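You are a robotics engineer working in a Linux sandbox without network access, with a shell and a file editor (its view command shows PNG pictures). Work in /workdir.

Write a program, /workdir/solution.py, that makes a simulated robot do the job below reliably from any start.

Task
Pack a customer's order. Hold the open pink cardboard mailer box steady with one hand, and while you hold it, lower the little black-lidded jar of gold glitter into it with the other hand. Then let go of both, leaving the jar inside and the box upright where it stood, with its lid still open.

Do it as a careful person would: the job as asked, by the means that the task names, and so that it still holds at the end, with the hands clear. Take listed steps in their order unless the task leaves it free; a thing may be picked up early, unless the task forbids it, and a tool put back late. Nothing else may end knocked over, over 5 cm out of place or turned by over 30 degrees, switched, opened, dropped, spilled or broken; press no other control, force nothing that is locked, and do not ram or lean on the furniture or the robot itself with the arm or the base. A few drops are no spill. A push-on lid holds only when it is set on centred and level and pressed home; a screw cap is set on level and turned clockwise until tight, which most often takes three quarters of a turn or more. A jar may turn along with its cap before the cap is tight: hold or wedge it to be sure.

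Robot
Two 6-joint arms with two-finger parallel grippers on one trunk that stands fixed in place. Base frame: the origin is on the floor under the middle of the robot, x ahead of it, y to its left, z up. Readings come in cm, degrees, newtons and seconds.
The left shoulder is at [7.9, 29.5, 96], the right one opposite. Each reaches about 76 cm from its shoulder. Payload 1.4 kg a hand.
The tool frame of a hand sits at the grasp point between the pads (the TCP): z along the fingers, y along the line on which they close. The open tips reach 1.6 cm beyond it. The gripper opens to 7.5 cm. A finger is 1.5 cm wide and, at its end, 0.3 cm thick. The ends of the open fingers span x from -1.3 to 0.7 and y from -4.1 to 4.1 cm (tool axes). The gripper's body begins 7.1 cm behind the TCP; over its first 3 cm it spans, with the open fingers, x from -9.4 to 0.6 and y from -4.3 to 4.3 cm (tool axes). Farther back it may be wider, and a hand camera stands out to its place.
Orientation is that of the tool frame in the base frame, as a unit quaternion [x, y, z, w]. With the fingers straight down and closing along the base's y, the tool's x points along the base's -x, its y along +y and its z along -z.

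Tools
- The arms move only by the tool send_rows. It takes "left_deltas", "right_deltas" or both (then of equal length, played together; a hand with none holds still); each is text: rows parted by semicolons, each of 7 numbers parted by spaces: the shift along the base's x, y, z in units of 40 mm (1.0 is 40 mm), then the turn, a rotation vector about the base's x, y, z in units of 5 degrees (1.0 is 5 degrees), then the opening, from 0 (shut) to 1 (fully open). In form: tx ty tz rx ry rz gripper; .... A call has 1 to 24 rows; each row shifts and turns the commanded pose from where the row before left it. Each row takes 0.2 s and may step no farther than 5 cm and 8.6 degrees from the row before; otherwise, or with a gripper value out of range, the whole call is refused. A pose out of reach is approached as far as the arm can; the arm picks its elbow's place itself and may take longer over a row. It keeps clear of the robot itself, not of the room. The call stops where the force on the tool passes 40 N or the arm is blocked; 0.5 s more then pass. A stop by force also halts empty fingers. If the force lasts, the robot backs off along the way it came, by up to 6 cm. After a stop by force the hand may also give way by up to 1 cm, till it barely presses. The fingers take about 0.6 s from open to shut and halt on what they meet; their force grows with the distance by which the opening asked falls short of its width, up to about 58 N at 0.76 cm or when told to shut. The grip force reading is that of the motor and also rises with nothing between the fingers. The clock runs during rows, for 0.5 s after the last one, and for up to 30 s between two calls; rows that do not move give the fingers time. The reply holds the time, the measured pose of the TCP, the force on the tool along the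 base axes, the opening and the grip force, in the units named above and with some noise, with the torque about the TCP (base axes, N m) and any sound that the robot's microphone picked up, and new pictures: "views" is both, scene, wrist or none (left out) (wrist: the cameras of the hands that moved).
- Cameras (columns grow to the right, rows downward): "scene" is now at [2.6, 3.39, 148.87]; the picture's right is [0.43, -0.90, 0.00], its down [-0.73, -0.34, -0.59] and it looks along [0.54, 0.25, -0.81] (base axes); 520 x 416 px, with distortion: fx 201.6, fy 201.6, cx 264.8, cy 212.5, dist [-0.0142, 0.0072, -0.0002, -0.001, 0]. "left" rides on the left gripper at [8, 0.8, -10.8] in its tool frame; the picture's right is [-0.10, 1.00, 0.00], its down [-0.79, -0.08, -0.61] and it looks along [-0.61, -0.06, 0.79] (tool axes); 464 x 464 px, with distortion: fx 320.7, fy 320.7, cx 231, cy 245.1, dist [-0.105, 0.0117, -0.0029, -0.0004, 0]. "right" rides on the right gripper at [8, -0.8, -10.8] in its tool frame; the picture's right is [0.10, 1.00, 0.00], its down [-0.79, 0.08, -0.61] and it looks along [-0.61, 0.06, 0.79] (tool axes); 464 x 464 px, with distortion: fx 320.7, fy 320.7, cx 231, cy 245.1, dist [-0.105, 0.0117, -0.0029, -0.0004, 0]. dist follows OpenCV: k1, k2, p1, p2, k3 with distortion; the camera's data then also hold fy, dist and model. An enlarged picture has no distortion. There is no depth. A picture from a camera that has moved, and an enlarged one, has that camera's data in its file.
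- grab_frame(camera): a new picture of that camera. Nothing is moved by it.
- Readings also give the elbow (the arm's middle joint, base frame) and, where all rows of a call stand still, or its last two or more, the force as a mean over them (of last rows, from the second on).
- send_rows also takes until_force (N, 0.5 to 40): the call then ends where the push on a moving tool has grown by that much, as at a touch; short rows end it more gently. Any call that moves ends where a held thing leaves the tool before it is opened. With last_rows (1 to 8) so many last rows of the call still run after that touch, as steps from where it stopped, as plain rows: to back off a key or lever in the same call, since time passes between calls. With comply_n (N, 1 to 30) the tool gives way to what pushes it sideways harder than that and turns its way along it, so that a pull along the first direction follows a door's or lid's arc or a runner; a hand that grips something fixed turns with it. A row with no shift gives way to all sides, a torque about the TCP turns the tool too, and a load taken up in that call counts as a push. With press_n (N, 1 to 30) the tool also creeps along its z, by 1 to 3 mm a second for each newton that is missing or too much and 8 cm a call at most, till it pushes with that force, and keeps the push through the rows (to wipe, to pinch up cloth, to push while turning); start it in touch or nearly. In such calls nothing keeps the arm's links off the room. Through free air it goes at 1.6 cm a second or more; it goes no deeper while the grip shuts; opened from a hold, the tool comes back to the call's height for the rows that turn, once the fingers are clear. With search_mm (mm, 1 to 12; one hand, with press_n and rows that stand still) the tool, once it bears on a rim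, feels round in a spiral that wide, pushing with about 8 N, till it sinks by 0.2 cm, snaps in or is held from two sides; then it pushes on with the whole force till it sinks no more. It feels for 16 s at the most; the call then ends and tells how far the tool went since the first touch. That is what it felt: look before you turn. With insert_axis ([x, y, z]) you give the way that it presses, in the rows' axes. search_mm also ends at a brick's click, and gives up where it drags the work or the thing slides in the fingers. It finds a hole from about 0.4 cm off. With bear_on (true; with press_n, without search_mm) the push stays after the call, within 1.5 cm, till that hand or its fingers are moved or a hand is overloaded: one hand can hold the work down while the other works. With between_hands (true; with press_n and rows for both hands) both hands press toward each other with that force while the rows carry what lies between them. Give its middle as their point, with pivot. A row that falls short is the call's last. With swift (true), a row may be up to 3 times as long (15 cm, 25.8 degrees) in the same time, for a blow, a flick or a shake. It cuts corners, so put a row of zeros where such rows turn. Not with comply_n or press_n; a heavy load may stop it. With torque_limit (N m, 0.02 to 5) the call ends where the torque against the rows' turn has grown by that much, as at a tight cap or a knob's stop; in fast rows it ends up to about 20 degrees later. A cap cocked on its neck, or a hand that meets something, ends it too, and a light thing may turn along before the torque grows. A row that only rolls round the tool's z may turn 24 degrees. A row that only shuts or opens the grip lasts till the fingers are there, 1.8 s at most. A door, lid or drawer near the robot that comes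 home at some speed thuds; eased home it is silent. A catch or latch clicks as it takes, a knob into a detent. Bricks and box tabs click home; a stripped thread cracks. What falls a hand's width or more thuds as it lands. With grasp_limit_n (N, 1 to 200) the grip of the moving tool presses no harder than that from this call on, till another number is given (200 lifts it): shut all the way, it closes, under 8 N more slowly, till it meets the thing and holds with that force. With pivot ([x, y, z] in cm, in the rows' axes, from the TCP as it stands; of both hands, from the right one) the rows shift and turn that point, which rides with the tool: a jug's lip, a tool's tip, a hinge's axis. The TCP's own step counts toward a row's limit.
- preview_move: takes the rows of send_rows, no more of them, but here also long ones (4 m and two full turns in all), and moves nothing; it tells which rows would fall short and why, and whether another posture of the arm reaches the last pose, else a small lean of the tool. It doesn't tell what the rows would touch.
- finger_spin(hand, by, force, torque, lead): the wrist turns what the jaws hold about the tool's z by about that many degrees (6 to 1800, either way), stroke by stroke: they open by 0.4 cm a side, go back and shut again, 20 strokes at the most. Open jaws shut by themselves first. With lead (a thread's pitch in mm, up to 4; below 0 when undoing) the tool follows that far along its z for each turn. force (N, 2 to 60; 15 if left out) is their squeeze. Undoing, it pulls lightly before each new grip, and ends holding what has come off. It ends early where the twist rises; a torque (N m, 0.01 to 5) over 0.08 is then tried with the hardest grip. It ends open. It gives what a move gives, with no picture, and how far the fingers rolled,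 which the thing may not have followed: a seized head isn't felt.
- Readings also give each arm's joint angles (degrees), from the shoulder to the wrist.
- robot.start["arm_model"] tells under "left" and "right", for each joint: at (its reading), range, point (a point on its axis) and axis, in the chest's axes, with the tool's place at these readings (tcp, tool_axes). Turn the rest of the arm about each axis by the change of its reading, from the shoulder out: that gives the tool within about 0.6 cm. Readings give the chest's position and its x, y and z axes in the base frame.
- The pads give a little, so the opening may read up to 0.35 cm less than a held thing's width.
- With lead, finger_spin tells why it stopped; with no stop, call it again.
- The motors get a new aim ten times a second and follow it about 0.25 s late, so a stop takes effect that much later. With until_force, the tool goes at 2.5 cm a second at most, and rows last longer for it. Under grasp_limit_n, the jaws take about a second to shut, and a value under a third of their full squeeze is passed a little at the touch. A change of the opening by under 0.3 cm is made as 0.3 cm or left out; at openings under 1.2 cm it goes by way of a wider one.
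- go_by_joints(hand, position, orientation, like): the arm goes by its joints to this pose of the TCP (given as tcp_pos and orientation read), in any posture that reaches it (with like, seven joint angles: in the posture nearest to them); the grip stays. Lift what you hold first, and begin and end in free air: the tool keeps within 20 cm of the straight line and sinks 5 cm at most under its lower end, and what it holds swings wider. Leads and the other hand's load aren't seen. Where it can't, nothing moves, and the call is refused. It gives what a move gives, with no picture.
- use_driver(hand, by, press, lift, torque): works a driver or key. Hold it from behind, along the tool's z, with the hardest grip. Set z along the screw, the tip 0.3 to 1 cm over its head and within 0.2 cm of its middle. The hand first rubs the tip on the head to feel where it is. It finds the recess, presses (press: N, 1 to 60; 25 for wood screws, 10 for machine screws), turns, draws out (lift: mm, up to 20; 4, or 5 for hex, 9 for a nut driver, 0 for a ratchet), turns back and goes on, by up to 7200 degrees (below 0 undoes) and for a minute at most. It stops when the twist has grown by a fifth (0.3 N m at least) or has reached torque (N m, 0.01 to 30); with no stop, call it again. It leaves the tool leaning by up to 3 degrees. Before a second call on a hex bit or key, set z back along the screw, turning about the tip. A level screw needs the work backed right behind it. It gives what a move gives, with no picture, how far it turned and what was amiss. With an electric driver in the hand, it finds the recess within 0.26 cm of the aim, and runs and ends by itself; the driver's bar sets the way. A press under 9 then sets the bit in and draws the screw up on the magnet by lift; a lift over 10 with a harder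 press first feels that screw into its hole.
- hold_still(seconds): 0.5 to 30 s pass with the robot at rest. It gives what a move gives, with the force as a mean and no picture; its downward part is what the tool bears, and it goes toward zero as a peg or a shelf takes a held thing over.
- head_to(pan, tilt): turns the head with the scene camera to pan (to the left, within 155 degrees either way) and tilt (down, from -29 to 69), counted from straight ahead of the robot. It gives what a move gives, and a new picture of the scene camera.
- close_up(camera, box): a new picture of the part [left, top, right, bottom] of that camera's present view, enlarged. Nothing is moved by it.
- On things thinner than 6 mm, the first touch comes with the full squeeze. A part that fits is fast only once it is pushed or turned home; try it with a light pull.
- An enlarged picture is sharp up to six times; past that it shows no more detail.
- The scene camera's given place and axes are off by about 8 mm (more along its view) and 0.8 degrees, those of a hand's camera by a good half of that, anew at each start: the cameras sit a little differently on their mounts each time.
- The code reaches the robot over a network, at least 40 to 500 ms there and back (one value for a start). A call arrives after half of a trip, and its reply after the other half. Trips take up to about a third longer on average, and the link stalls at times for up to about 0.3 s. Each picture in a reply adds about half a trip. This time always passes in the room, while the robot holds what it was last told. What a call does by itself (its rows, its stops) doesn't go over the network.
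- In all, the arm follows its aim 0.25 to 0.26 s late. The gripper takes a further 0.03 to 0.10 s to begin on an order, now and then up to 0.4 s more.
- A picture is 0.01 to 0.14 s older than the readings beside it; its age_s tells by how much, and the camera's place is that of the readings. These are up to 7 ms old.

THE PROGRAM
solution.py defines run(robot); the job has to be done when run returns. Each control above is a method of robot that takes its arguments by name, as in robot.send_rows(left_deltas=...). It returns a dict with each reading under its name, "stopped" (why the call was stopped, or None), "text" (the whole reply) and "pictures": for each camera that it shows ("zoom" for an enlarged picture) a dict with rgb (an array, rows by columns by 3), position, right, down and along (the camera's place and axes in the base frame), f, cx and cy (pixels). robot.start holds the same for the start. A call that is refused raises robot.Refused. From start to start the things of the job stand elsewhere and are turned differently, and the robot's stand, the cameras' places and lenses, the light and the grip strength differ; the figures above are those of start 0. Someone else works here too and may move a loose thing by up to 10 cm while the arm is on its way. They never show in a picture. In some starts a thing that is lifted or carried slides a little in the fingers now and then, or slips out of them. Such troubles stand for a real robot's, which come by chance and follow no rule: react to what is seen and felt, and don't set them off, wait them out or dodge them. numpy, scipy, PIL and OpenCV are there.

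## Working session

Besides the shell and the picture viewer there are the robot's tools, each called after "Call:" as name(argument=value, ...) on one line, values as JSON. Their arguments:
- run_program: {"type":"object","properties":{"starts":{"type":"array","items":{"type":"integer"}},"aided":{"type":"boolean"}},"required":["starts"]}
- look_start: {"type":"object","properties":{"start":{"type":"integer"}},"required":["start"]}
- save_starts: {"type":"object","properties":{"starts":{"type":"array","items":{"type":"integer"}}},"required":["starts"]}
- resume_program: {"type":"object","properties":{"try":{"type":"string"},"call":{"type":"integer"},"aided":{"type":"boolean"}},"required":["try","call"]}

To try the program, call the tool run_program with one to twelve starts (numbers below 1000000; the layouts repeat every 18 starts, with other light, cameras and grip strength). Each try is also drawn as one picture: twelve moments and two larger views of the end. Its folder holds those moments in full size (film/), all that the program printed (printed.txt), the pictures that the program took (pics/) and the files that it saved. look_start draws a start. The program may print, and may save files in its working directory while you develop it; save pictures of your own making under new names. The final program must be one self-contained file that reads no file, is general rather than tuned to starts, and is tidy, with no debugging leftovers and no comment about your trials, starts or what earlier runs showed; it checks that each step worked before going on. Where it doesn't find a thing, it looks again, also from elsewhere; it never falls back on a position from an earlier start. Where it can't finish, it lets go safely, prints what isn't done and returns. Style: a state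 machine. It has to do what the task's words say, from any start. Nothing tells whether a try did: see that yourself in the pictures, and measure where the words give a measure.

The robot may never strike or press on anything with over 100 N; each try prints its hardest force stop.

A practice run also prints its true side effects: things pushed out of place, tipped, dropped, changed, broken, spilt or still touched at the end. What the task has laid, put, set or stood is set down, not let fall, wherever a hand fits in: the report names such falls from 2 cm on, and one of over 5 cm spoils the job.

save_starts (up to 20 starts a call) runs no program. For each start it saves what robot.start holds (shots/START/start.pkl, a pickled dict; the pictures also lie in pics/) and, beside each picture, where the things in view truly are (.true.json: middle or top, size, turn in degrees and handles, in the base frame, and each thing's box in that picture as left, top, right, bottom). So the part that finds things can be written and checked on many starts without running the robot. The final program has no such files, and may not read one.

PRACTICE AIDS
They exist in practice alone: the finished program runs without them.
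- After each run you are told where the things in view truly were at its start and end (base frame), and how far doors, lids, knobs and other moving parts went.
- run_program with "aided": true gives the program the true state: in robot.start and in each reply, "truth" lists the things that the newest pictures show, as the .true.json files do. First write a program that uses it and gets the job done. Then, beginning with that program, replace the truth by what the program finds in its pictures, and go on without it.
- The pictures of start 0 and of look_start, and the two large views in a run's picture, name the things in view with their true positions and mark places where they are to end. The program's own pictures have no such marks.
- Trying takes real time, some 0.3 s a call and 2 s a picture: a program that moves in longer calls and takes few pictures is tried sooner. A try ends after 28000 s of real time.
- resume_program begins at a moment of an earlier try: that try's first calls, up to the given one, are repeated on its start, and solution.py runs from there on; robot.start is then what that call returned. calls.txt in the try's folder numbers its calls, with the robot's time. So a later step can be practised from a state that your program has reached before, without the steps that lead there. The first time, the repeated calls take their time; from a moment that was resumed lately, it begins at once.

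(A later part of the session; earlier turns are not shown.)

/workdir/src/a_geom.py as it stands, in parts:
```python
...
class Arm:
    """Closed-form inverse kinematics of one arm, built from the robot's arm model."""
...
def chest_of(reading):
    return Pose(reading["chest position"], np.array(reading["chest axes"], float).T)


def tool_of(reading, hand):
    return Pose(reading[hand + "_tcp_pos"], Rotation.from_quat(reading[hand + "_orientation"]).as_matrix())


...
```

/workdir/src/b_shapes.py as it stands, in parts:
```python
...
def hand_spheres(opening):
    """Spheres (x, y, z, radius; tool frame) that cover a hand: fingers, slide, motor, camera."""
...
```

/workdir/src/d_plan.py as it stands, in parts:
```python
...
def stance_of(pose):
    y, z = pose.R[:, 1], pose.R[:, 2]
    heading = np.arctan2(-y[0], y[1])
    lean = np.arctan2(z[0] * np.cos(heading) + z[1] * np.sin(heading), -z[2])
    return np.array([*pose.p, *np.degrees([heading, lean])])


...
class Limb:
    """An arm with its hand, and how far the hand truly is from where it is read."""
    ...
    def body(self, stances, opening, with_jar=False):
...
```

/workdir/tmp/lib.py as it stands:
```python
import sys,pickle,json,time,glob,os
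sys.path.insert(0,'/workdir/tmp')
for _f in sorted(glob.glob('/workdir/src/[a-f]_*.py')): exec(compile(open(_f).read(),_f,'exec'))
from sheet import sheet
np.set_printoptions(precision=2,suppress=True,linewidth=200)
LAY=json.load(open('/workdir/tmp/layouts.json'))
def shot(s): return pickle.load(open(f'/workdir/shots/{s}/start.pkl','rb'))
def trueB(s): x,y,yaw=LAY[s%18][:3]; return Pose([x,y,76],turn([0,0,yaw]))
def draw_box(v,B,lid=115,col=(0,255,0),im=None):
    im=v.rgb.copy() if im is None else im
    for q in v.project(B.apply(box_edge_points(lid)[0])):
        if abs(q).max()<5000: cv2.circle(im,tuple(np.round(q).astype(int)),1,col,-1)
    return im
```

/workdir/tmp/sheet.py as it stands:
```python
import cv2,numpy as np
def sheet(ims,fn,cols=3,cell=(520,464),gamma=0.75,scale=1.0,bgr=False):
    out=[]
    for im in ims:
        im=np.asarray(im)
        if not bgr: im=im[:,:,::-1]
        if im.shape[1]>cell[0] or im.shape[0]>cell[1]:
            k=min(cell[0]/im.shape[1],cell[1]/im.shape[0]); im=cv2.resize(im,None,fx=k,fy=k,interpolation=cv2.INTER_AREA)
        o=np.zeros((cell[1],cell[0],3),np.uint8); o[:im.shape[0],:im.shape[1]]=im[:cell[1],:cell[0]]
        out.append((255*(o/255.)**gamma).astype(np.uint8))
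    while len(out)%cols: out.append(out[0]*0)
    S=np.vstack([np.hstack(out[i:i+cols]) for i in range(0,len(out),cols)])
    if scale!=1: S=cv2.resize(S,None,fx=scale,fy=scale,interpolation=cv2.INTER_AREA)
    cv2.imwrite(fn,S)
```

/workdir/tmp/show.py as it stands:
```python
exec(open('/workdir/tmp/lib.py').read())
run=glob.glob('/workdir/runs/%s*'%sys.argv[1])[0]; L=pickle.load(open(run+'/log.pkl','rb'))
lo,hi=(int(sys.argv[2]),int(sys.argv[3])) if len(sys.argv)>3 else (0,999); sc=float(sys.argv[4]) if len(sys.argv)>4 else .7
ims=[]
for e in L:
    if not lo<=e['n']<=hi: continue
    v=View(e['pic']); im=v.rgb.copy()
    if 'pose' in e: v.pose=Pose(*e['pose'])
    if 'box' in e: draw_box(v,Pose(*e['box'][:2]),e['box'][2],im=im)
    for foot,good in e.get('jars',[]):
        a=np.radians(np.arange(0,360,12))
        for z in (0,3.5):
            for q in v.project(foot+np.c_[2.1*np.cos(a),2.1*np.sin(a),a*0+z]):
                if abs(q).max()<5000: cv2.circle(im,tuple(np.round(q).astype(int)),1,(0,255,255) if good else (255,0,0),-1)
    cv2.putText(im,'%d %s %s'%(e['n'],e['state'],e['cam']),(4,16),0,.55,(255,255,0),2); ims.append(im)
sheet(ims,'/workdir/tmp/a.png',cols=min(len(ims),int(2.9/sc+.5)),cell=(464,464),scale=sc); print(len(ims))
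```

Call:
run_program(starts=[7,8,9,10,11,12,13,14,15,16,17], aided=true)

```text
start 7: the program ran to its end; ended at 91 s after 57 calls; force stops 0; side effects: none; picture: runs/009_start7/film.png
truly, at the start (base frame, cm): mailer box middle [56.5, 11.5, 78.0], turned -10.0 degrees; glitter jar middle [59.0, -8.0, 77.6], turned -90.0 degrees; mailer lid middle [48.5, 12.9, 85.9], turned to 115.0 degrees (shut 0.0, open 115.0); lid middle [59.0, -8.0, 79.1], turned -90.0 degrees
truly, at the end (base frame, cm): mailer box middle [56.4, 11.3, 78.0], turned -9.0 degrees; glitter jar middle [56.1, 7.8, 78.0], turned -92.0 degrees; mailer lid middle [48.5, 12.6, 85.9], turned to 114.4 degrees (shut 0.0, open 115.0)
truly, parts that move: mailer lid turns from 0 (shut) to 115 (open) degrees: 115 at the start, 114.4 to 115 on the way, 114.4 at the end; kitchen scale tare button slides from 0 (shut) to 2 (open) mm: -0 at the start, -0 to -0 on the way, -0 at the end; blue pouch zip turns from 0 (shut) to 70 (open) degrees: -0 at the start, -0 to -0 on the way, -0 at the end
Done.

start 8: the program ran to its end; ended at 81 s after 53 calls; force stops 0; side effects: none; picture: runs/009_start8/film.png
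truly, at the start (base frame, cm): mailer box middle [46.1, 9.7, 78.0], turned 26.0 degrees; glitter jar middle [54.0, -8.0, 77.6], turned -90.0 degrees; mailer lid middle [38.8, 6.2, 85.9], turned to 115.0 degrees (shut 0.0, open 115.0); lid middle [54.0, -8.0, 79.1], turned -90.0 degrees; kitchen scale tare button middle [67.4, 10.5, 77.9], slid to -0.0 (shut 0.0, open 0.2)
truly, at the end (base frame, cm): mailer box middle [46.2, 10.0, 78.0], turned 27.0 degrees; glitter jar middle [47.2, 7.2, 78.0], turned -81.0 degrees; mailer lid middle [39.0, 6.3, 85.9], turned to 115.0 degrees (shut 0.0, open 115.0)
truly, parts that move: mailer lid turns from 0 (shut) to 115 (open) degrees: 115 at the start, 115 to 115 on the way, 115 at the end; kitchen scale tare button slides from 0 (shut) to 2 (open) mm: -0 at the start, -0 to -0 on the way, -0 at the end; blue pouch zip turns from 0 (shut) to 70 (open) degrees: -0 at the start, -0 to -0 on the way, -0 at the end
Done.

start 9: the program ran to its end; ended at 104 s after 52 calls; force stops 0; side effects: none; picture: runs/009_start9/film.png
truly, at the start (base frame, cm): mailer box middle [38.5, 7.2, 78.0], turned -9.0 degrees; glitter jar middle [49.0, -13.0, 77.6], turned -90.0 degrees; mailer lid middle [30.5, 8.5, 85.9], turned to 115.0 degrees (shut 0.0, open 115.0); lid middle [49.0, -13.0, 79.1], turned -90.0 degrees; kitchen scale tare button middle [62.4, 5.5, 77.9], slid to -0.0 (shut 0.0, open 0.2)
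truly, at the end (base frame, cm): mailer box middle [38.4, 7.1, 78.0], turned -9.0 degrees; glitter jar middle [37.8, 4.0, 78.0], turned -89.0 degrees; mailer lid middle [30.5, 8.4, 85.9], turned to 115.0 degrees (shut 0.0, open 115.0)
truly, parts that move: mailer lid turns from 0 (shut) to 115 (open) degrees: 115 at the start, 115 to 115 on the way, 115 at the end; kitchen scale tare button slides from 0 (shut) to 2 (open) mm: -0 at the start, -0 to -0 on the way, -0 at the end; blue pouch zip turns from 0 (shut) to 70 (open) degrees: -0 at the start, -0 to -0 on the way, -0 at the end
Done.

start 10: the program ran to its end; ended at 89 s after 54 calls; force stops 0; side effects: none; picture: runs/009_start10/film.png
truly, at the start (base frame, cm): mailer box middle [46.4, 9.8, 78.0], turned -68.0 degrees; glitter jar middle [54.0, -8.0, 77.6], turned -90.0 degrees; mailer lid middle [43.4, 17.3, 85.9], turned to 115.0 degrees (shut 0.0, open 115.0); lid middle [54.0, -8.0, 79.1], turned -90.0 degrees; kitchen scale tare button middle [67.4, 10.5, 77.9], slid to -0.0 (shut 0.0, open 0.2)
truly, at the end (base frame, cm): mailer box middle [45.9, 9.6, 78.0], turned -66.0 degrees; glitter jar middle [48.6, 12.0, 78.0], turned -92.0 degrees; mailer lid middle [42.7, 17.0, 85.9], turned to 115.0 degrees (shut 0.0, open 115.0); lid middle [48.6, 12.0, 79.5], turned -92.0 degrees
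truly, parts that move: mailer lid turns from 0 (shut) to 115 (open) degrees: 115 at the start, 114.8 to 115 on the way, 115 at the end; kitchen scale tare button slides from 0 (shut) to 2 (open) mm: -0 at the start, -0 to -0 on the way, -0 at the end; blue pouch zip turns from 0 (shut) to 70 (open) degrees: -0 at the start, -0 to -0 on the way, -0 at the end
Done.

start 11: the program ran to its end; ended at 156 s after 96 calls; force stops 0; side effects: glitter gold was dropped, not set down; glitter jar was let fall 6 cm into its place; picture: runs/009_start11/film.png
truly, at the start (base frame, cm): mailer box middle [48.1, 16.4, 78.0], turned -140.0 degrees; glitter jar middle [54.0, -3.0, 77.6], turned -90.0 degrees; mailer lid middle [54.3, 21.6, 85.9], turned to 115.0 degrees (shut 0.0, open 115.0); lid middle [54.0, -3.0, 79.1], turned -90.0 degrees; kitchen scale tare button middle [67.4, 15.5, 77.9], slid to -0.0 (shut 0.0, open 0.2)
truly, at the end (base frame, cm): mailer box middle [47.7, 16.8, 78.0], turned -139.0 degrees; glitter jar middle [51.0, 15.8, 78.0], turned -129.0 degrees; mailer lid middle [53.7, 22.0, 85.9], turned to 113.9 degrees (shut 0.0, open 115.0); lid middle [51.0, 15.8, 79.5], turned -129.0 degrees
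truly, parts that move: mailer lid turns from 0 (shut) to 115 (open) degrees: 115 at the start, 113.9 to 115 on the way, 113.9 at the end; kitchen scale tare button slides from 0 (shut) to 2 (open) mm: -0 at the start, -0 to -0 on the way, -0 at the end; blue pouch zip turns from 0 (shut) to 70 (open) degrees: -0 at the start, -0 to -0 on the way, -0 at the end
LOWER_JAR: the right hand fell short by 4.6 cm
Done.

start 12: the program ran to its end; ended at 89 s after 51 calls; force stops 0; side effects: none; picture: runs/009_start12/film.png
truly, at the start (base frame, cm): mailer box middle [37.4, 3.3, 78.0], turned 6.0 degrees; glitter jar middle [49.0, -8.0, 77.6], turned -90.0 degrees; mailer lid middle [29.4, 2.5, 85.9], turned to 115.0 degrees (shut 0.0, open 115.0); lid middle [49.0, -8.0, 79.1], turned -90.0 degrees; kitchen scale tare button middle [62.4, 10.5, 77.9], slid to -0.0 (shut 0.0, open 0.2)
truly, at the end (base frame, cm): mailer box middle [37.4, 3.4, 78.0], turned 6.0 degrees; glitter jar middle [37.4, 0.4, 78.0], turned -89.0 degrees; mailer lid middle [29.4, 2.6, 85.9], turned to 115.0 degrees (shut 0.0, open 115.0)
truly, parts that move: mailer lid turns from 0 (shut) to 115 (open) degrees: 115 at the start, 115 to 115 on the way, 115 at the end; kitchen scale tare button slides from 0 (shut) to 2 (open) mm: -0 at the start, -0 to -0 on the way, -0 at the end; blue pouch zip turns from 0 (shut) to 70 (open) degrees: -0 at the start, -0 to -0 on the way, -0 at the end
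Done.

start 13: the program ran to its end; ended at 94 s after 52 calls; force stops 0; side effects: none; picture: runs/009_start13/film.png
truly, at the start (base frame, cm): mailer box middle [45.6, 18.0, 78.0], turned 171.0 degrees; glitter jar middle [49.0, -8.0, 77.6], turned -90.0 degrees; lid middle [49.0, -8.0, 79.1], turned -90.0 degrees; mailer lid middle [53.6, 16.7, 85.9], turned to 115.0 degrees (shut 0.0, open 115.0); kitchen scale tare button middle [62.4, 10.5, 77.9], slid to -0.0 (shut 0.0, open 0.2)
truly, at the end (base frame, cm): mailer box middle [45.7, 17.9, 78.0], turned 172.0 degrees; glitter jar middle [45.3, 14.4, 78.0], turned -91.0 degrees; lid middle [45.3, 14.4, 79.5], turned -91.0 degrees; mailer lid middle [53.7, 16.7, 85.9], turned to 115.0 degrees (shut 0.0, open 115.0)
truly, parts that move: mailer lid turns from 0 (shut) to 115 (open) degrees: 115 at the start, 115 to 115 on the way, 115 at the end; kitchen scale tare button slides from 0 (shut) to 2 (open) mm: -0 at the start, -0 to -0 on the way, -0 at the end; blue pouch zip turns from 0 (shut) to 70 (open) degrees: -0 at the start, -0 to -0 on the way, -0 at the end
Done.

start 14: the program ran to its end; ended at 82 s after 53 calls; force stops 0; side effects: none; picture: runs/009_start14/film.png
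truly, at the start (base frame, cm): mailer box middle [55.1, 12.1, 78.0], turned -174.0 degrees; glitter jar middle [54.0, -3.0, 77.6], turned -90.0 degrees; lid middle [54.0, -3.0, 79.1], turned -90.0 degrees; mailer lid middle [63.1, 12.9, 85.9], turned to 115.0 degrees (shut 0.0, open 115.0)
truly, at the end (base frame, cm): mailer box middle [55.2, 11.9, 78.0], turned -174.0 degrees; glitter jar middle [56.0, 9.0, 78.0], turned -91.0 degrees
truly, parts that move: mailer lid turns from 0 (shut) to 115 (open) degrees: 115 at the start, 115 to 115 on the way, 115 at the end; blue pouch zip turns from 0 (shut) to 70 (open) degrees: -0 at the start, -0 to -0 on the way, -0 at the end; kitchen scale tare button slides from 0 (shut) to 2 (open) mm: -0 at the start, -0 to -0 on the way, -0 at the end
Done.

start 15: the program ran to its end; ended at 82 s after 53 calls; force stops 0; side effects: none; picture: runs/009_start15/film.png
truly, at the start (base frame, cm): mailer box middle [47.5, 8.5, 78.0], turned -100.0 degrees; glitter jar middle [49.0, -8.0, 77.6], turned -90.0 degrees; mailer lid middle [48.8, 16.5, 85.9], turned to 115.0 degrees (shut 0.0, open 115.0); lid middle [49.0, -8.0, 79.1], turned -90.0 degrees; kitchen scale tare button middle [62.4, 10.5, 77.9], slid to -0.0 (shut 0.0, open 0.2); plastic spoon middle [71.3, -21.9, 80.5], turned -137.0 degrees
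truly, at the end (base frame, cm): mailer box middle [46.9, 9.2, 78.0], turned -94.0 degrees; glitter jar middle [49.9, 8.0, 78.0], turned -92.0 degrees; mailer lid middle [47.4, 17.2, 85.9], turned to 115.0 degrees (shut 0.0, open 115.0)
truly, parts that move: mailer lid turns from 0 (shut) to 115 (open) degrees: 115 at the start, 115 to 115 on the way, 115 at the end; kitchen scale tare button slides from 0 (shut) to 2 (open) mm: -0 at the start, -0 to -0 on the way, -0 at the end; blue pouch zip turns from 0 (shut) to 70 (open) degrees: -0 at the start, -0 to -0 on the way, -0 at the end
Done.

start 16: the program ran to its end; ended at 94 s after 51 calls; force stops 0; side effects: none; picture: runs/009_start16/film.png
truly, at the start (base frame, cm): mailer box middle [45.5, -10.7, 78.0], turned -33.0 degrees; glitter jar middle [32.5, -36.8, 77.6], turned -135.0 degrees; mailer lid middle [38.8, -6.3, 85.9], turned to 115.0 degrees (shut 0.0, open 115.0); lid middle [32.5, -36.8, 79.1], turned -135.0 degrees; kitchen scale tare button middle [55.1, -33.2, 77.9], slid to -0.0 (shut 0.0, open 0.2); plastic spoon middle [38.5, -62.3, 80.5], turned 178.0 degrees; mixing tub middle [36.1, -64.4, 79.9], turned -121.0 degrees; kitchen scale middle [65.1, -35.4, 76.9], turned -135.0 degrees
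truly, at the end (base frame, cm): mailer box middle [45.3, -10.1, 78.0], turned -37.0 degrees; glitter jar middle [43.3, -12.8, 78.0], turned -134.0 degrees; plastic spoon middle [38.5, -62.3, 80.5], turned 178.0 degrees; mixing tub middle [36.1, -64.4, 79.9], turned -121.0 degrees; kitchen scale tare button middle [55.1, -33.2, 77.9], slid to -0.0 (shut 0.0, open 0.2); blue pouch zip middle [28.9, -72.5, 76.8], turned to -0.0 degrees (shut 0.0, open 70.0); pigment pouch middle [24.7, -72.7, 76.8], turned -87.0 degrees; lid middle [43.3, -12.8, 79.5], turned -134.0 degrees; work towel middle [37.3, -72.7, 76.3], its own corners [[45.2, -38.0, 76.3], [2.8, -80.4, 76.3], [29.6, -107.4, 76.3], [72.0, -64.9, 76.3]], 100% lying open; mailer lid middle [38.9, -5.2, 85.9], turned to 115.0 degrees (shut 0.0, open 115.0); kitchen scale middle [65.1, -35.4, 76.9], turned -135.0 degrees
truly, parts that move: mailer lid turns from 0 (shut) to 115 (open) degrees: 115 at the start, 115 to 115 on the way, 115 at the end; kitchen scale tare button slides from 0 (shut) to 2 (open) mm: -0 at the start, -0 to -0 on the way, -0 at the end; blue pouch zip turns from 0 (shut) to 70 (open) degrees: -0 at the start, -0 to -0 on the way, -0 at the end
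Done.

start 17: the program ran to its end; ended at 94 s after 54 calls; force stops 0; side effects: none; picture: runs/009_start17/film.png
truly, at the start (base frame, cm): mailer box middle [48.9, 17.3, 78.0], turned -20.0 degrees; glitter jar middle [54.0, -13.0, 77.6], turned -90.0 degrees; mailer lid middle [41.3, 20.1, 85.9], turned to 115.0 degrees (shut 0.0, open 115.0); lid middle [54.0, -13.0, 79.1], turned -90.0 degrees
truly, at the end (base frame, cm): mailer box middle [49.2, 17.2, 78.0], turned -19.0 degrees; glitter jar middle [48.2, 13.9, 78.0], turned -89.0 degrees; mailer lid middle [41.5, 19.8, 85.9], turned to 115.0 degrees (shut 0.0, open 115.0); lid middle [48.2, 13.9, 79.5], turned -89.0 degrees
truly, parts that move: mailer lid turns from 0 (shut) to 115 (open) degrees: 115 at the start, 114.7 to 115 on the way, 115 at the end; kitchen scale tare button slides from 0 (shut) to 2 (open) mm: -0 at the start, -0 to -0 on the way, -0 at the end; blue pouch zip turns from 0 (shut) to 70 (open) degrees: -0 at the start, -0 to -0 on the way, -0 at the end
Done.
```

```bash
cd /workdir && cut -c1-210 runs/008_start2/trace.txt
```

```text
SURVEY 0s truth box [42.2, 13.4, 78.0] -113.0/0 jar [49.0, -8.0, 77.6]/0
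  #1 3.8s r n=16 d=[ -0.82 -39.52   0.85] r=[ -2.1 -10.1 -20.1]  -> [ 25.72 -43.76  99.92] w=7.50 g=0 F=[-2.  3. -2.] 
  #2 6.3s l n=10 d=[-6.42 21.41  0.86] r=[ 1.8 -9.7 20. ]  -> [25.95 43.79 99.93] w=7.50 g=0 F=[-2. -2. -2.] 
  scene box (array([41.85, 13.37, 77.22]), np.float64(-112.0), np.float64(115.6), np.float64(0.99), 196)
  jar True [49.1  -7.88 77.24] from [48.85 -7.63 77.22] sh 0.77 dk 1.19 g 0.42 db 0.13
  fit l True ov 0.96 ed 174 db 0.21 d [-0.42  0.02  1.28] [-0.7  0.5  3.7] bias [0. 0. 0.] [0. 0. 0.] cam [-0.16 -0.44 -0.29] 0.80 at [ -4.86 -12.59  23.19]
  fit r True ov 0.98 ed 133 db 0.55 d [-0.29  0.35  1.05] [-0.1 -2.1 -0.2] bias [0. 0. 0.] [0. 0. 0.] cam [ 0.33 -0.19  0.23] 0.80 at [21.97 -7.65 22.98]
PLAN_ALL 8s truth box [42.2, 13.4, 78.0] -113.0/0 jar [49.0, -8.0, 77.6]/0
  plan 0.78 left hold [ 4.71 -7.66  3.5 ] [-67.02  55.  ] pick [49.1  -7.88 79.54 60.   25.  ] place [2.   2.8  2.65] [60. 25.]
HOLD_BOX 8s truth box [42.2, 13.4, 78.0] -113.0/0 jar [49.0, -8.0, 77.6]/0
  route gap 4.1 to [ 30.42  17.91  92.31 -67.02  55.  ]
  #6 15.4s l n=17 d=[  4.88 -25.89  -8.9 ] r=[-14.4 -38.3 -90.8]  -> [30.94 18.32 91.18] w=4.99 g=0 F=[-1.  0.  2.] 
  fit l True ov 0.97 ed 97 db 0.38 d [-0.26  0.35  0.06] [-0.6 -0.   0.2] bias [-0.42  0.02  1.28] [ 0.7  0.5 -3.7] cam [-0.16 -0.44 -0.29] 0.80 at [ -0.68 -12.71  15.25]
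  #8 17.9s l n=9 d=[ 2.72 -6.81 -7.8 ] r=[ 0.7 -0.1 -0.5]  -> [33.49 11.44 83.64] w=4.99 g=0 F=[-2.  2.  2.] 
  fit l True ov 0.99 ed 77 db 0.13 d [ 0.12 -0.21 -0.2 ] [ 0.4 -0.2  0. ] bias [-0.68  0.37  1.34] [ 0.7 -0.  -4. ] cam [-0.16 -0.44 -0.29] 0.80 at [ 4.92 -7.54  7.45]
  #10 19.2s l n=3 d=[ 0.05  0.28 -0.06] r=[0.4 0.6 0.8]  -> [33.6  11.59 83.58] w=4.99 g=0 F=[-2.  0.  3.] 
  #11 21.2s l n=7 d=[-0.06  0.13 -4.  ] r=[0.1 0.5 0.3]  -> [33.63 11.73 79.46] w=4.99 g=0 F=[-1.  0.  3.] 
  fit l True ov 0.96 ed 71 db 0.10 d [-0.12 -0.26  0.03] [-0.1 -0.7 -0.1] bias [-0.55  0.16  1.14] [ 0.5  0.3 -3.7] cam [-0.16 -0.44 -0.29] 0.80 at [ 4.88 -7.57  3.33]
  #13 23.9s l n=1 d=[0. 0. 0.] r=[0. 0. 0.] {'grasp_limit_n': 10} -> [33.75 11.69 79.47] w=2.16 g=6 F=[-2. -0.  1.] 
  fit l True ov 0.94 ed 45 db 0.16 d [ 0.27 -0.25 -0.01] [-0.1  0.9 -0.8] bias [-0.67 -0.1   1.17] [ 0.2 -0.1 -3.1] cam [-0.16 -0.44 -0.29] 0.80 at [ 4.96 -7.11  3.34]
SIGHT_BOX 24s truth box [41.9, 14.2, 78.1] -107.0/1 jar [49.0, -8.0, 77.6]/0
  route gap 4.0 to [41.52  6.69 98.18 60.   33.  ]
  #15 28.7s r n=20 d=[16.06 50.18 -2.84] r=[  7.  -18.6  80.3]  -> [42.07  5.98 97.28] w=7.50 g=0 F=[-4. -5. -2.] 
  fit r True ov 0.99 ed 102 db 0.27 d [-0.62 -0.65  0.42] [-2.5  0.5 -5.9] bias [-0.29  0.35  1.05] [ 0.1 -2.1  0.2] cam [ 0.33 -0.19  0.23] 0.80 at [ 7.69  2.44 21.56]
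PLAN_PACKING 29s truth box [41.9, 14.3, 78.1] -107.0/1 jar [49.0, -8.0, 77.6]/0
  plan 0.34 left hold [ 5.08 -7.16  3.41] [-66.89  54.87] pick [49.1  -7.88 79.54 60.   25.  ] place [2.   2.8  2.65] [60. 25.]
PICK_JAR 29s truth box [41.9, 14.3, 78.1] -107.0/1 jar [49.0, -8.0, 77.6]/0
  route gap 4.8 to [ 47.41 -10.81  92.79  60.    25.  ]
  #17 31.7s r n=9 d=[  6.25 -16.49  -5.96] r=[-4.8  4.4  6.3]  -> [ 48.65 -10.24  91.96] w=7.50 g=0 F=[-1. -0.  1.] 
  jar True [48.09 -9.06 77.98] from [49.1  -7.88 77.24] sh 1.00 dk 1.28 g 0.45 db 0.21
  #19 35.5s r n=14 d=[ 0.35  1.48 -9.13] r=[ 0.   0.6 -0.2]  -> [48.8  -8.87 82.58] w=7.50 g=0 F=[-2. -2.  1.] 
  jar True [47.87 -8.84 76.89] from [48.09 -9.06 77.22] sh 0.98 dk 1.27 g 0.51 db 0.14
  #21 37.1s r n=3 d=[-0.02  0.33 -0.09] r=[ 0.2 -0.6 -0.7]  -> [48.81 -8.49 82.42] w=7.50 g=0 F=[ 0. -0.  1.] 
  #22 39.1s r n=7 d=[-0.03 -0.05 -3.93] r=[-0.2 -0.2 -0.2]  -> [48.74 -8.6  78.63] w=7.50 g=0 F=[ 0. -0.  2.] 
  #24 41.6s r n=1 d=[0. 0. 0.] r=[0. 0. 0.] {'grasp_limit_n': 25} -> [48.67 -8.58 78.51] w=4.02 g=24 F=[-2. -2.  1.] 
CARRY_JAR 42s truth box [41.9, 14.3, 78.1] -106.0/1 jar [49.0, -8.0, 77.6]/0
  #26 43.5s r n=6 d=[0.  0.  5.6] r=[0. 0. 0.]  -> [48.22 -8.83 82.64] w=4.02 g=23 F=[-0. -1. -2.] 
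  #27 44.8s r n=4 d=[0.   0.   1.45] r=[ 0.5 -1.4  0.4]  -> [48.5  -8.75 84.39] w=4.02 g=23 F=[ 2.  1. -1.] 
  route gap 1.4 to [43.49 10.88 85.47 60.   25.  ]
  #29 49.4s r n=16 d=[-4.09 19.93  0.04] r=[-0.1  0.3  0.3]  -> [44.3  11.17 85.52] w=4.02 g=24 F=[-6. -5. -1.] 
LOWER_JAR 49s truth box [41.9, 14.3, 78.1] -106.0/1 jar [44.6, 12.0, 84.4]/1
  fit l True ov 0.96 ed 47 db 0.19 d [ 0.04 -0.26 -0.  ] [ 0.   0.9 -1.1] bias [-0.67 -0.1   1.17] [ 0.2 -0.1 -3.1] cam [-0.16 -0.44 -0.29] 0.80 at [ 5.14 -6.98  3.34]
  fit r True ov 0.99 ed 89 db 0.12 d [0.46 0.1  0.12] [0.5 0.7 1.1] bias [-0.91 -0.3   1.05] [4.  0.3 4.6] cam [ 0.33 -0.19  0.23] 0.80 at [2.21 3.18 9.5 ]
  #32 51.2s r n=4 d=[-0.36 -0.1  -1.22] r=[-1.1  0.  -1.6]  -> [44.28 11.16 84.62] w=4.02 g=23 F=[-3. -4. -1.] 
  #33 52.4s r n=3 d=[-0.34 -0.09 -0.32] r=[-0.3  0.3  0. ]  -> [43.83 11.06 83.95] w=4.02 g=24 F=[-5. -6. -0.] 
  #34 54.1s r n=6 d=[ 0.12  0.01 -2.71] r=[ 0.5 -0.3 -0. ]  -> [44.01 11.25 81.29] w=4.02 g=23 F=[1. 1. 2.] 
  fit r True ov 0.98 ed 100 db 0.07 d [-0.07  0.01 -0.  ] [ 0.2 -0.   0.1] bias [-0.45 -0.19  1.17] [2.8 0.2 4. ] cam [ 0.33 -0.19  0.23] 0.80 at [2.25 2.81 5.22]
  #36 55.9s r n=5 d=[ 0.01 -0.19 -1.95] r=[-0.4  0.1  0. ]  -> [43.86 11.06 79.42] w=4.02 g=23 F=[-5. -5.  0.] 
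  #37 57.1s r n=3 d=[ 0.   0.  -0.6] r=[0. 0. 0.]  -> [43.94 11.1  79.22] w=4.02 g=23 F=[-4. -5.  2.] 
  #38 58.2s r n=3 d=[ 0.   0.  -0.6] r=[0. 0. 0.]  -> [44.13 11.36 79.1 ] w=4.02 g=24 F=[-2. -2.  2.] 
LET_GO 58s truth box [41.9, 14.3, 78.0] -106.0/0 jar [44.4, 12.1, 78.0]/1
  #40 59.7s r n=1 d=[0. 0. 0.] r=[0. 0. 0.]  -> [44.16 11.35 79.16] w=5.62 g=0 F=[ 1.  1. -0.] 
  #42 62.0s r n=8 d=[0.   0.   4.39] r=[0.1 0.1 0. ]  -> [43.62 10.67 80.9 ] w=5.62 g=0 F=[ 1.  2. -2.] 
  #43 65.2s r n=13 d=[-2.08 -3.82 16.46] r=[ 1.5 -1.3 -0. ]  -> [41.86  7.44 97.84] w=5.62 g=0 F=[ 2.  3. -0.] 
  #45 66.2s l n=1 d=[0. 0. 0.] r=[0. 0. 0.]  -> [33.8  11.74 79.48] w=5.02 g=0 F=[-0.  0.  1.] 
  #46 68.4s l n=8 d=[0.   0.   4.08] r=[-0.1  0.3  0. ]  -> [33.42 11.89 83.07] w=5.02 g=0 F=[-1. -1. -2.] 
  #47 70.8s l n=9 d=[-2.2   5.87  8.09] r=[-0.4 -0.6 -0. ]  -> [31.29 17.45 91.07] w=5.02 g=0 F=[-1. -2. -2.] 
CHECK 71s truth box [41.9, 14.4, 78.0] -106.0/0 jar [44.4, 12.1, 78.0]/0
  route gap 5.0 to [ 26. -44. 100. -20.  10.]
  #48 75.3s r n=20 d=[-15.36 -51.25   0.96] r=[ -4.9  14.2 -79.8]  -> [ 26.39 -44.13  99.49] w=7.50 g=0 F=[-2.  3. -3.] 
  route gap 3.5 to [ 26.  44. 100.  20.  10.]
  #49 79.1s l n=16 d=[-4.65 26.65  7.73] r=[16.2 37.  86.7]  -> [26.65 44.1  99.18] w=7.50 g=0 F=[-2. -2. -2.] 
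  scene box (array([41.6 , 14.36, 77.19]), np.float64(-105.4), np.float64(115.4), np.float64(0.98), 202)
END 80s truth box [41.9, 14.4, 78.0] -106.0/0 jar [44.4, 12.1, 78.0]/0
```

```bash
cd /workdir && sed -n '1,/^RECOVER/p' runs/009_start11/trace.txt | cut -c1-260; grep -n "!" runs/00[89]*/trace.txt | cut -c1-330 | head -20; python3 tmp/show.py 009_start11 6 42
```

```text
SURVEY 0s truth box [48.1, 16.4, 78.0] -140.0/0 jar [54.0, -3.0, 77.6]/0
  #1 3.8s r n=16 d=[ -1.09 -41.17   0.82] r=[ -2.1  -9.8 -20.1]  -> [ 25.65 -43.83  99.8 ] w=7.51 g=0 F=[-2.  2. -2.] 
  #2 6.6s l n=11 d=[-2.56 26.53  0.9 ] r=[ 1.4 -9.4 20.2]  -> [25.69 44.   99.81] w=7.51 g=0 F=[-1. -3. -1.] 
  scene box (array([48.96, 15.32, 74.77]), np.float64(-139.6), np.float64(115.6), np.float64(0.99), 187)
  jar True [55.16 -4.05 74.78] from [54.96 -3.68 74.77] sh 0.75 dk 1.25 g 0.55 db 0.13
  fit l True ov 0.99 ed 127 db 0.56 d [ 1.19 -0.87 -0.91] [2.8 0.1 2.5] bias [0. 0. 0.] [0. 0. 0.] cam [-0.45 -0.04  0.77] 0.84 at [ 13.8  -13.41  23.42]
  fit r True ov 0.95 ed 144 db 0.77 d [ 1.51 -1.15 -1.03] [-2.3  0.9  4.2] bias [0. 0. 0.] [0. 0. 0.] cam [ 0.16 -0.05  0.23] 0.87 at [28.01  1.5  23.38]
PLAN_ALL 8s truth box [48.1, 16.4, 78.0] -140.0/0 jar [54.0, -3.0, 77.6]/0
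  plan 0.79 left hold [ 5.16 -7.27  3.5 ] [77.4 -5. ] pick [55.16 -4.05 77.08 40.   35.  ] place [-1.    2.8   2.65] [40. 35.]
HOLD_BOX 8s truth box [48.1, 16.4, 78.0] -140.0/0 jar [54.0, -3.0, 77.6]/0
  route gap 5.4 to [40.47 18.19 93.24 77.4  -5.  ]
  #6 14.6s l n=12 d=[ 13.58 -24.94  -5.67] r=[-13.    7.8  54. ]  -> [39.27 19.37 94.44] w=5.00 g=0 F=[-4.  1. -1.] 
  fit l True ov 0.99 ed 111 db 0.26 d [-0.03  0.2  -0.36] [ 1.6 -1.2  0.1] bias [ 1.19 -0.87 -0.91] [-2.8  0.1 -2.5] cam [-0.45 -0.04  0.77] 0.84 at [ 4.24 -8.2  18.44]
  #8 17.2s l n=9 d=[ -0.12  -1.18 -10.91] r=[-2.2  1.4  0.4]  -> [39.67 18.14 83.86] w=5.00 g=0 F=[-0.  0.  1.] 
  fit l True ov 0.99 ed 74 db 0.39 d [-0.03 -0.05 -0.27] [ 0.7 -0.1  0.4] bias [ 1.17 -0.68 -1.27] [-2.1 -1.7 -2.5] cam [-0.45 -0.04  0.77] 0.84 at [ 4.79 -6.98  7.58]
  #10 18.6s l n=3 d=[-0.5   0.09 -0.06] r=[-0.6  1.  -0.2]  -> [39.34 18.13 83.78] w=5.00 g=0 F=[-1.  1.  2.] 
  #11 20.6s l n=7 d=[-0.17  0.1  -3.98] r=[-0.2  0.2 -0.3]  -> [39.09 18.15 79.67] w=5.00 g=0 F=[-1.  0.  1.] 
  fit l True ov 0.99 ed 67 db 0.20 d [ 0.   -0.09 -0.  ] [ 0.2 -0.1 -0.1] bias [ 1.14 -0.72 -1.53] [-2.2 -2.5 -2.8] cam [-0.45 -0.04  0.77] 0.84 at [ 5.32 -7.32  3.37]
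  #13 23.4s l n=1 d=[0. 0. 0.] r=[0. 0. 0.] {'grasp_limit_n': 10} -> [38.9  18.02 79.5 ] w=2.07 g=13 F=[3. 0. 0.] 
  fit l True ov 0.99 ed 22 db 0.61 d [0.51 0.05 0.03] [-0.1  0.1 -0.5] bias [ 1.14 -0.81 -1.53] [-2.1 -2.7 -2.8] cam [-0.45 -0.04  0.77] 0.84 at [ 5.09 -7.05  3.27]
SIGHT_BOX 23s truth box [47.5, 16.5, 78.0] -140.0/0 jar [54.0, -3.0, 77.6]/0
  route gap 3.8 to [ 45.26   8.57 100.79  40.    43.  ]
  #15 28.4s r n=21 d=[18.03 53.6   1.96] r=[  9.8 -33.   56.4]  -> [ 43.93   9.34 102.14] w=7.51 g=0 F=[-5. -5. -4.] 
  fit r True ov 0.99 ed 51 db 0.96 d [ 0.4  -0.41 -0.94] [0.4 1.4 2.4] bias [ 1.51 -1.15 -1.03] [ 2.3  1.  -4.2] cam [ 0.16 -0.05  0.23] 0.87 at [ 7.    4.01 25.35]
PLAN_PACKING 28s truth box [47.6, 16.5, 78.0] -140.0/0 jar [54.0, -3.0, 77.6]/0
  plan 0.50 left hold [ 5.12 -6.95  3.19] [77.17 -5.01] pick [55.16 -4.05 77.08 40.   30.  ] place [1.   2.8  2.65] [40. 30.]
PICK_JAR 28s truth box [47.6, 16.5, 78.0] -140.0/0 jar [54.0, -3.0, 77.6]/0
  route gap 4.3 to [52.1  -6.62 90.01 40.   30.  ]
  #17 31.5s r n=9 d=[  6.26 -14.4  -10.16] r=[-9.2  8.7 -2.2]  -> [50.46 -4.81 92.54] w=7.51 g=0 F=[-1.  0.  1.] 
  jar True [55.04 -4.8  75.04] from [55.16 -4.05 74.78] sh 1.00 dk 1.27 g 0.49 db 0.21
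  #19 35.4s r n=15 d=[ 2.67  1.57 -9.21] r=[-0.1  0.8 -0.2]  -> [52.65 -3.44 82.85] w=7.51 g=0 F=[-5. -2.  0.] 
  #20 36.6s r n=3 d=[0.48 0.2  0.48] r=[ 0.6 -0.9 -0.3]  -> [53.38 -3.   83.42] w=7.51 g=0 F=[-5. -2.  0.] 
  #21 37.8s r n=3 d=[-0.25 -0.24 -0.09] r=[-0.3  0.1 -0.3]  -> [53.25 -3.13 83.14] w=7.51 g=0 F=[2. 1. 1.] 
  jar True [55.16 -4.74 74.48] from [55.04 -4.8  74.77] sh 1.00 dk 1.13 g 0.48 db 0.13
  #23 40.5s r n=8 d=[ 0.01 -0.06 -4.11] r=[-0.2 -0.1 -0.2]  -> [53.38 -3.08 79.71] w=7.51 g=0 F=[-1. -1.  3.] 
  #24 41.7s r n=3 d=[-0.12 -0.1  -0.68] r=[-0.3  0.3 -0.1]  -> [53.09 -3.31 78.75] w=7.51 g=0 F=[-4. -2.  2.] 
  #26 44.2s r n=1 d=[0. 0. 0.] r=[0. 0. 0.] {'grasp_limit_n': 25} -> [53.3  -3.3  78.82] w=4.01 g=23 F=[ 1. -0.  1.] 
CARRY_JAR 44s truth box [47.6, 16.5, 78.0] -140.0/0 jar [54.2, -3.2, 77.6]/0
  #28 46.1s r n=6 d=[0.  0.  5.6] r=[0.3 0.3 0. ]  -> [52.75 -3.59 82.59] w=4.01 g=24 F=[-0.  1. -2.] 
  #29 47.7s r n=5 d=[0.   0.   2.04] r=[ 1.  -1.6  0.3]  -> [53.03 -3.5  84.94] w=4.01 g=24 F=[ 3.  2. -2.] 
  route gap 0.9 to [49.54 12.57 83.02 40.   30.  ]
  #31 51.6s r n=14 d=[-5.39 17.63  0.03] r=[-0.2 -0.1  0.2]  -> [47.77 14.1  86.36] w=4.01 g=24 F=[-1. -1. -1.] 
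LOWER_JAR 52s truth box [47.6, 16.5, 78.0] -140.0/0 jar [49.0, 13.9, 84.7]/1
  fit l True ov 1.00 ed 22 db 0.60 d [-0.02  0.01  0.  ] [-0.4  0.1 -0.1] bias [ 1.14 -0.81 -1.53] [-2.1 -2.7 -2.8] cam [-0.45 -0.04  0.77] 0.84 at [ 5.07 -7.07  3.22]
  fit r True ov 0.99 ed 82 db 0.10 d [-0.38 -0.31 -0.05] [-0.1 -0.4 -0.4] bias [ 1.9  -1.56 -1.95] [-0.2  1.9 -5.1] cam [ 0.16 -0.05  0.23] 0.87 at [1.52 2.9  9.53]
  #34 52.8s r n=4 d=[ 0.25  0.34 -1.34] r=[-1.2  1.5  0.2]  -> [47.78 14.09 86.34] w=4.01 g=24 F=[-5. -5. -1.] 
     ! right hand out of reach, approached as far as the arm can: row 1 (row 1: the arm would meet the other arm; short by 0.7 cm and 1.0 degrees)
  #35 53.6s r n=4 d=[ 0.24  0.34 -1.32] r=[-1.2  1.5  0.2]  -> [47.78 14.09 86.34] w=4.01 g=23 F=[-5. -5. -1.] 
     ! right hand out of reach, approached as far as the arm can: row 1 (row 1: the arm would meet the other arm; short by 0.7 cm and 1.0 degrees)
  #36 54.5s r n=4 d=[ 0.24  0.34 -1.32] r=[-1.2  1.5  0.2]  -> [47.78 14.09 86.34] w=4.01 g=23 F=[-4. -5. -2.] 
     ! right hand out of reach, approached as far as the arm can: row 1 (row 1: the arm would meet the other arm; short by 0.6 cm and 1.0 degrees)
  #37 55.3s r n=8 d=[ 0.24  0.35 -4.62] r=[-1.2  1.5  0.2]  -> [47.78 14.1  86.33] w=4.01 g=23 F=[-4. -5. -1.] 
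     ! right hand out of reach, approached as far as the arm can: row 1 (row 1: the arm would meet the other arm; short by 0.7 cm and 0.0 degrees)
  TROUBLE the right hand fell short by 4.6 cm
RECOVER 55s truth box [47.6, 16.5, 78.0] -140.0/0 jar [49.0, 13.9, 84.7]/1
runs/008_start4/trace.txt:25:     ! right hand out of reach, approached as far as the arm can: row 24 (row 24: the arm can't take that pose from this posture; short by 0.7 cm and 2.0 degrees)
runs/009_start11/trace.txt:47:     ! right hand out of reach, approached as far as the arm can: row 1 (row 1: the arm would meet the other arm; short by 0.7 cm and 1.0 degrees)
runs/009_start11/trace.txt:49:     ! right hand out of reach, approached as far as the arm can: row 1 (row 1: the arm would meet the other arm; short by 0.7 cm and 1.0 degrees)
runs/009_start11/trace.txt:51:     ! right hand out of reach, approached as far as the arm can: row 1 (row 1: the arm would meet the other arm; short by 0.6 cm and 1.0 degrees)
runs/009_start11/trace.txt:53:     ! right hand out of reach, approached as far as the arm can: row 1 (row 1: the arm would meet the other arm; short by 0.7 cm and 0.0 degrees)
12
```

View /workdir/runs/009_start11/film.png

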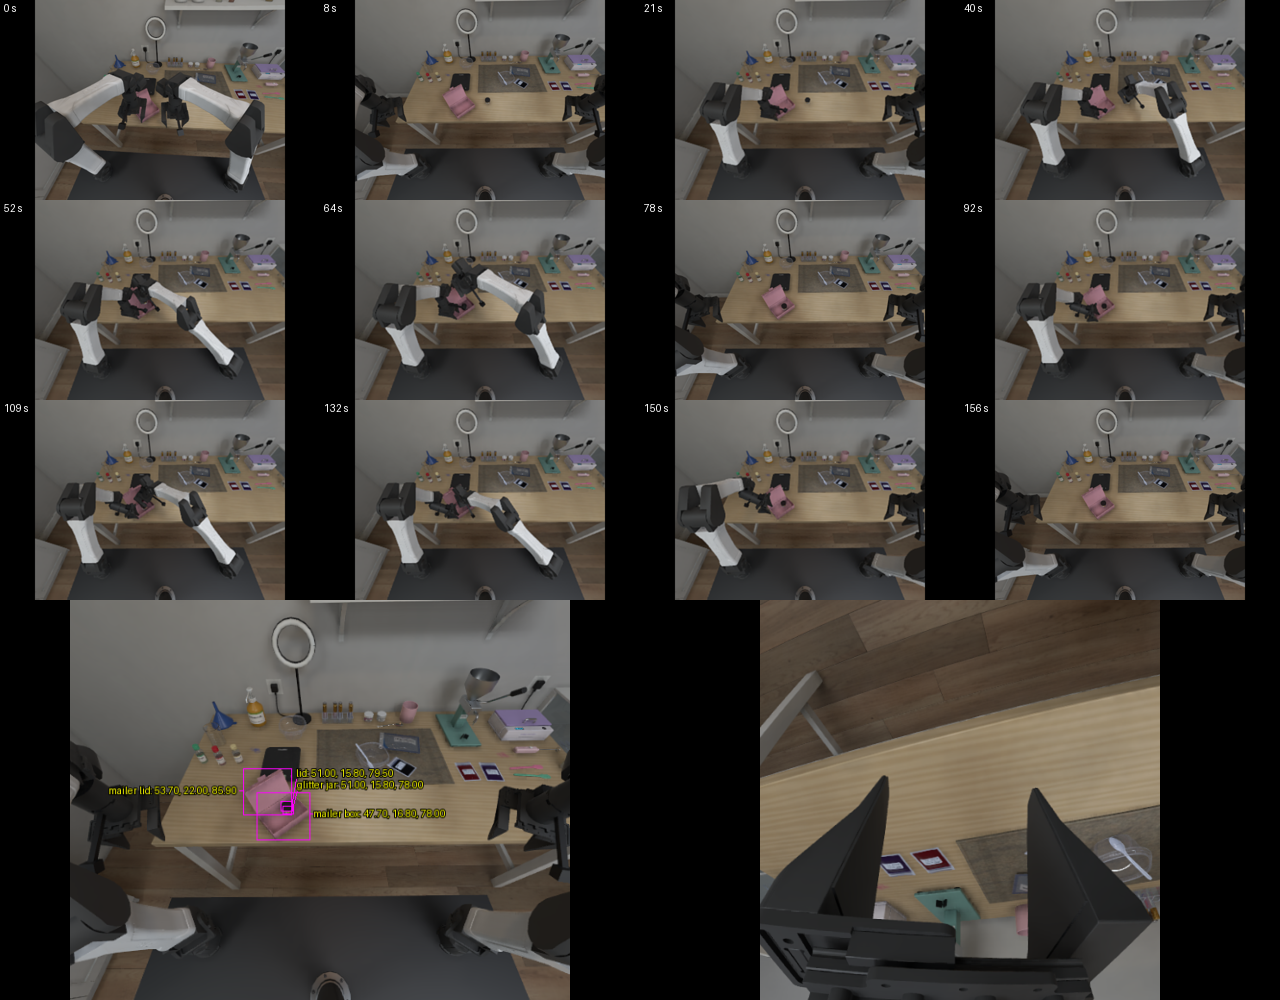

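```bash
cd /workdir && sed -n '/^RECOVER/,$p' runs/009_start11/trace.txt | grep -A14 LOWER | cut -c1-200; cat > tmp/t12.py <<'EOF'
exec(open('/workdir/tmp/lib.py').read())
d0=shot(11); Lm={h:Limb(Arm(d0['arm_model'][h],chest_of(d0))) for h in ('left','right')}
L=pickle.load(open('/workdir/runs/009_start11/log.pkl','rb')); r=[e for e in L if e['n']==33][0]['r']
b={h:Lm[h].body(stance_of(tool_of(r,h)),r[h+'_grip_width']) for h in Lm}
D=np.linalg.norm(b['left'].centres[0][:,None]-b['right'].centres[0],axis=2)-b['left'].radii[:,None]-b['right'].radii
n=len(hand_spheres(1)); print(n)
for k in np.argsort(D.ravel())[:6]:
    i,j=np.unravel_index(k,D.shape); print('%.2f'%D[i,j],i,hand_spheres(2)[i] if i<n else 'link%d'%(i-n),j,hand_spheres(4)[j] if j<n else 'link%d'%(j-n))
print(r['left_joint angles'],r['right_joint angles'])
EOF
python3 tmp/t12.py; python3 -c "
import cv2;im=cv2.imread('/workdir/runs/009_start11/film/'+sorted(__import__('os').listdir('/workdir/runs/009_start11/film'))[4]);print(im.shape);cv2.imwrite('/workdir/tmp/b.png',cv2.resize(im[130:330,90:400],None,fx=3.5,fy=3.5,interpolation=cv2.INTER_CUBIC))"
```

```text
LOWER_JAR 125s truth box [47.7, 16.7, 78.0] -139.0/1 jar [51.1, 15.5, 85.5]/2
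  fit l True ov 0.97 ed 58 db 0.12 d [-0.02 -0.08 -0.1 ] [ 0.9  0.4 -0.1] bias [ 0.66 -0.99 -1.65] [ 1.3  2.  -3.1] cam [-0.45 -0.04  0.77] 0.84 at [ 4.72 -7.32  3.64]
  fit r True ov 0.99 ed 51 db 0.14 d [0.06 0.04 0.67] [-0.3  0.1 -0.4] bias [ 1.37 -1.59 -2.72] [ 0.6  1.3 -5.4] cam [ 0.16 -0.05  0.23] 0.87 at [-1.13  2.96 10.55]
  #78 126.8s r n=5 d=[-0.32 -0.06 -2.33] r=[-0.1  1.4  0. ]  -> [49.64 16.03 85.32] w=4.05 g=24 F=[2. 0. 2.] 
  #79 128.8s r n=7 d=[ 0.02 -0.2  -3.3 ] r=[0.2 0.2 0.4]  -> [49.58 15.9  81.86] w=4.05 g=24 F=[1. 1. 1.] 
  fit r True ov 0.98 ed 93 db 0.04 d [-0.07 -0.11 -0.11] [0.4 0.5 1.1] bias [ 1.43 -1.55 -2.05] [ 1.   1.5 -5.3] cam [ 0.16 -0.05  0.23] 0.87 at [-0.7   2.74  4.86]
  #81 130.6s r n=5 d=[ 0.15  0.04 -1.62] r=[-0.6 -0.4 -0.9]  -> [49.63 15.89 80.23] w=4.05 g=24 F=[-1. -3.  2.] 
  #82 131.8s r n=3 d=[ 0.   0.  -0.6] r=[0. 0. 0.]  -> [49.82 16.09 79.9 ] w=4.05 g=24 F=[-2. -2.  2.] 
  #83 133.0s r n=3 d=[ 0.   0.  -0.6] r=[0. 0. 0.]  -> [49.91 16.21 79.87] w=4.05 g=24 F=[-1. -2.  2.] 
LET_GO 133s truth box [47.7, 16.8, 78.0] -139.0/0 jar [50.9, 15.8, 78.1]/1
  #85 134.1s r n=1 d=[0. 0. 0.] r=[0. 0. 0.]  -> [49.75 16.05 79.15] w=5.64 g=0 F=[-6. -6.  2.] 
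  #87 136.6s r n=9 d=[0.   0.   5.27] r=[-0.3 -0.2  0. ]  -> [49.47 15.68 82.18] w=5.64 g=0 F=[ 0.  0. -3.] 
  #88 140.0s r n=14 d=[-6.36 -3.54 17.44] r=[ 1.1 -1.5 -0. ]  -> [ 43.52  12.22 100.14] w=5.64 g=0 F=[4. 5. 1.] 
  #90 141.1s l n=1 d=[0. 0. 0.] r=[0. 0. 0.]  -> [39.57 19.22 80.06] w=5.03 g=0 F=[1. 0. 1.] 
  #91 143.1s l n=7 d=[0.   0.   3.85] r=[0.1 1.1 0. ]  -> [39.07 19.16 83.23] w=5.03 g=0 F=[ 0. -1. -3.] 
68
0.39 68 link0 33 [-7.85  3.25 -5.8   1.25]
0.42 67 [  9.1   0.  -11.9   1.9] 66 [  6.    0.  -12.1   0.9]
0.57 68 link0 45 [-8.1  3.3 -7.5  1.3]
0.68 67 [  9.1   0.  -11.9   1.9] 65 [  4.    0.  -12.1   0.9]
0.69 68 link0 35 [-6.    3.25 -5.8   1.25]
0.74 67 [  9.1   0.  -11.9   1.9] 67 [  9.1   0.  -11.9   1.9]
[9.1, 29.7, 0.0, 113.9, 35.4, 82.1, 83.7] [46.8, 65.0, 0.0, 35.1, 46.5, 93.8, 10.7]
(400, 640, 3)
```

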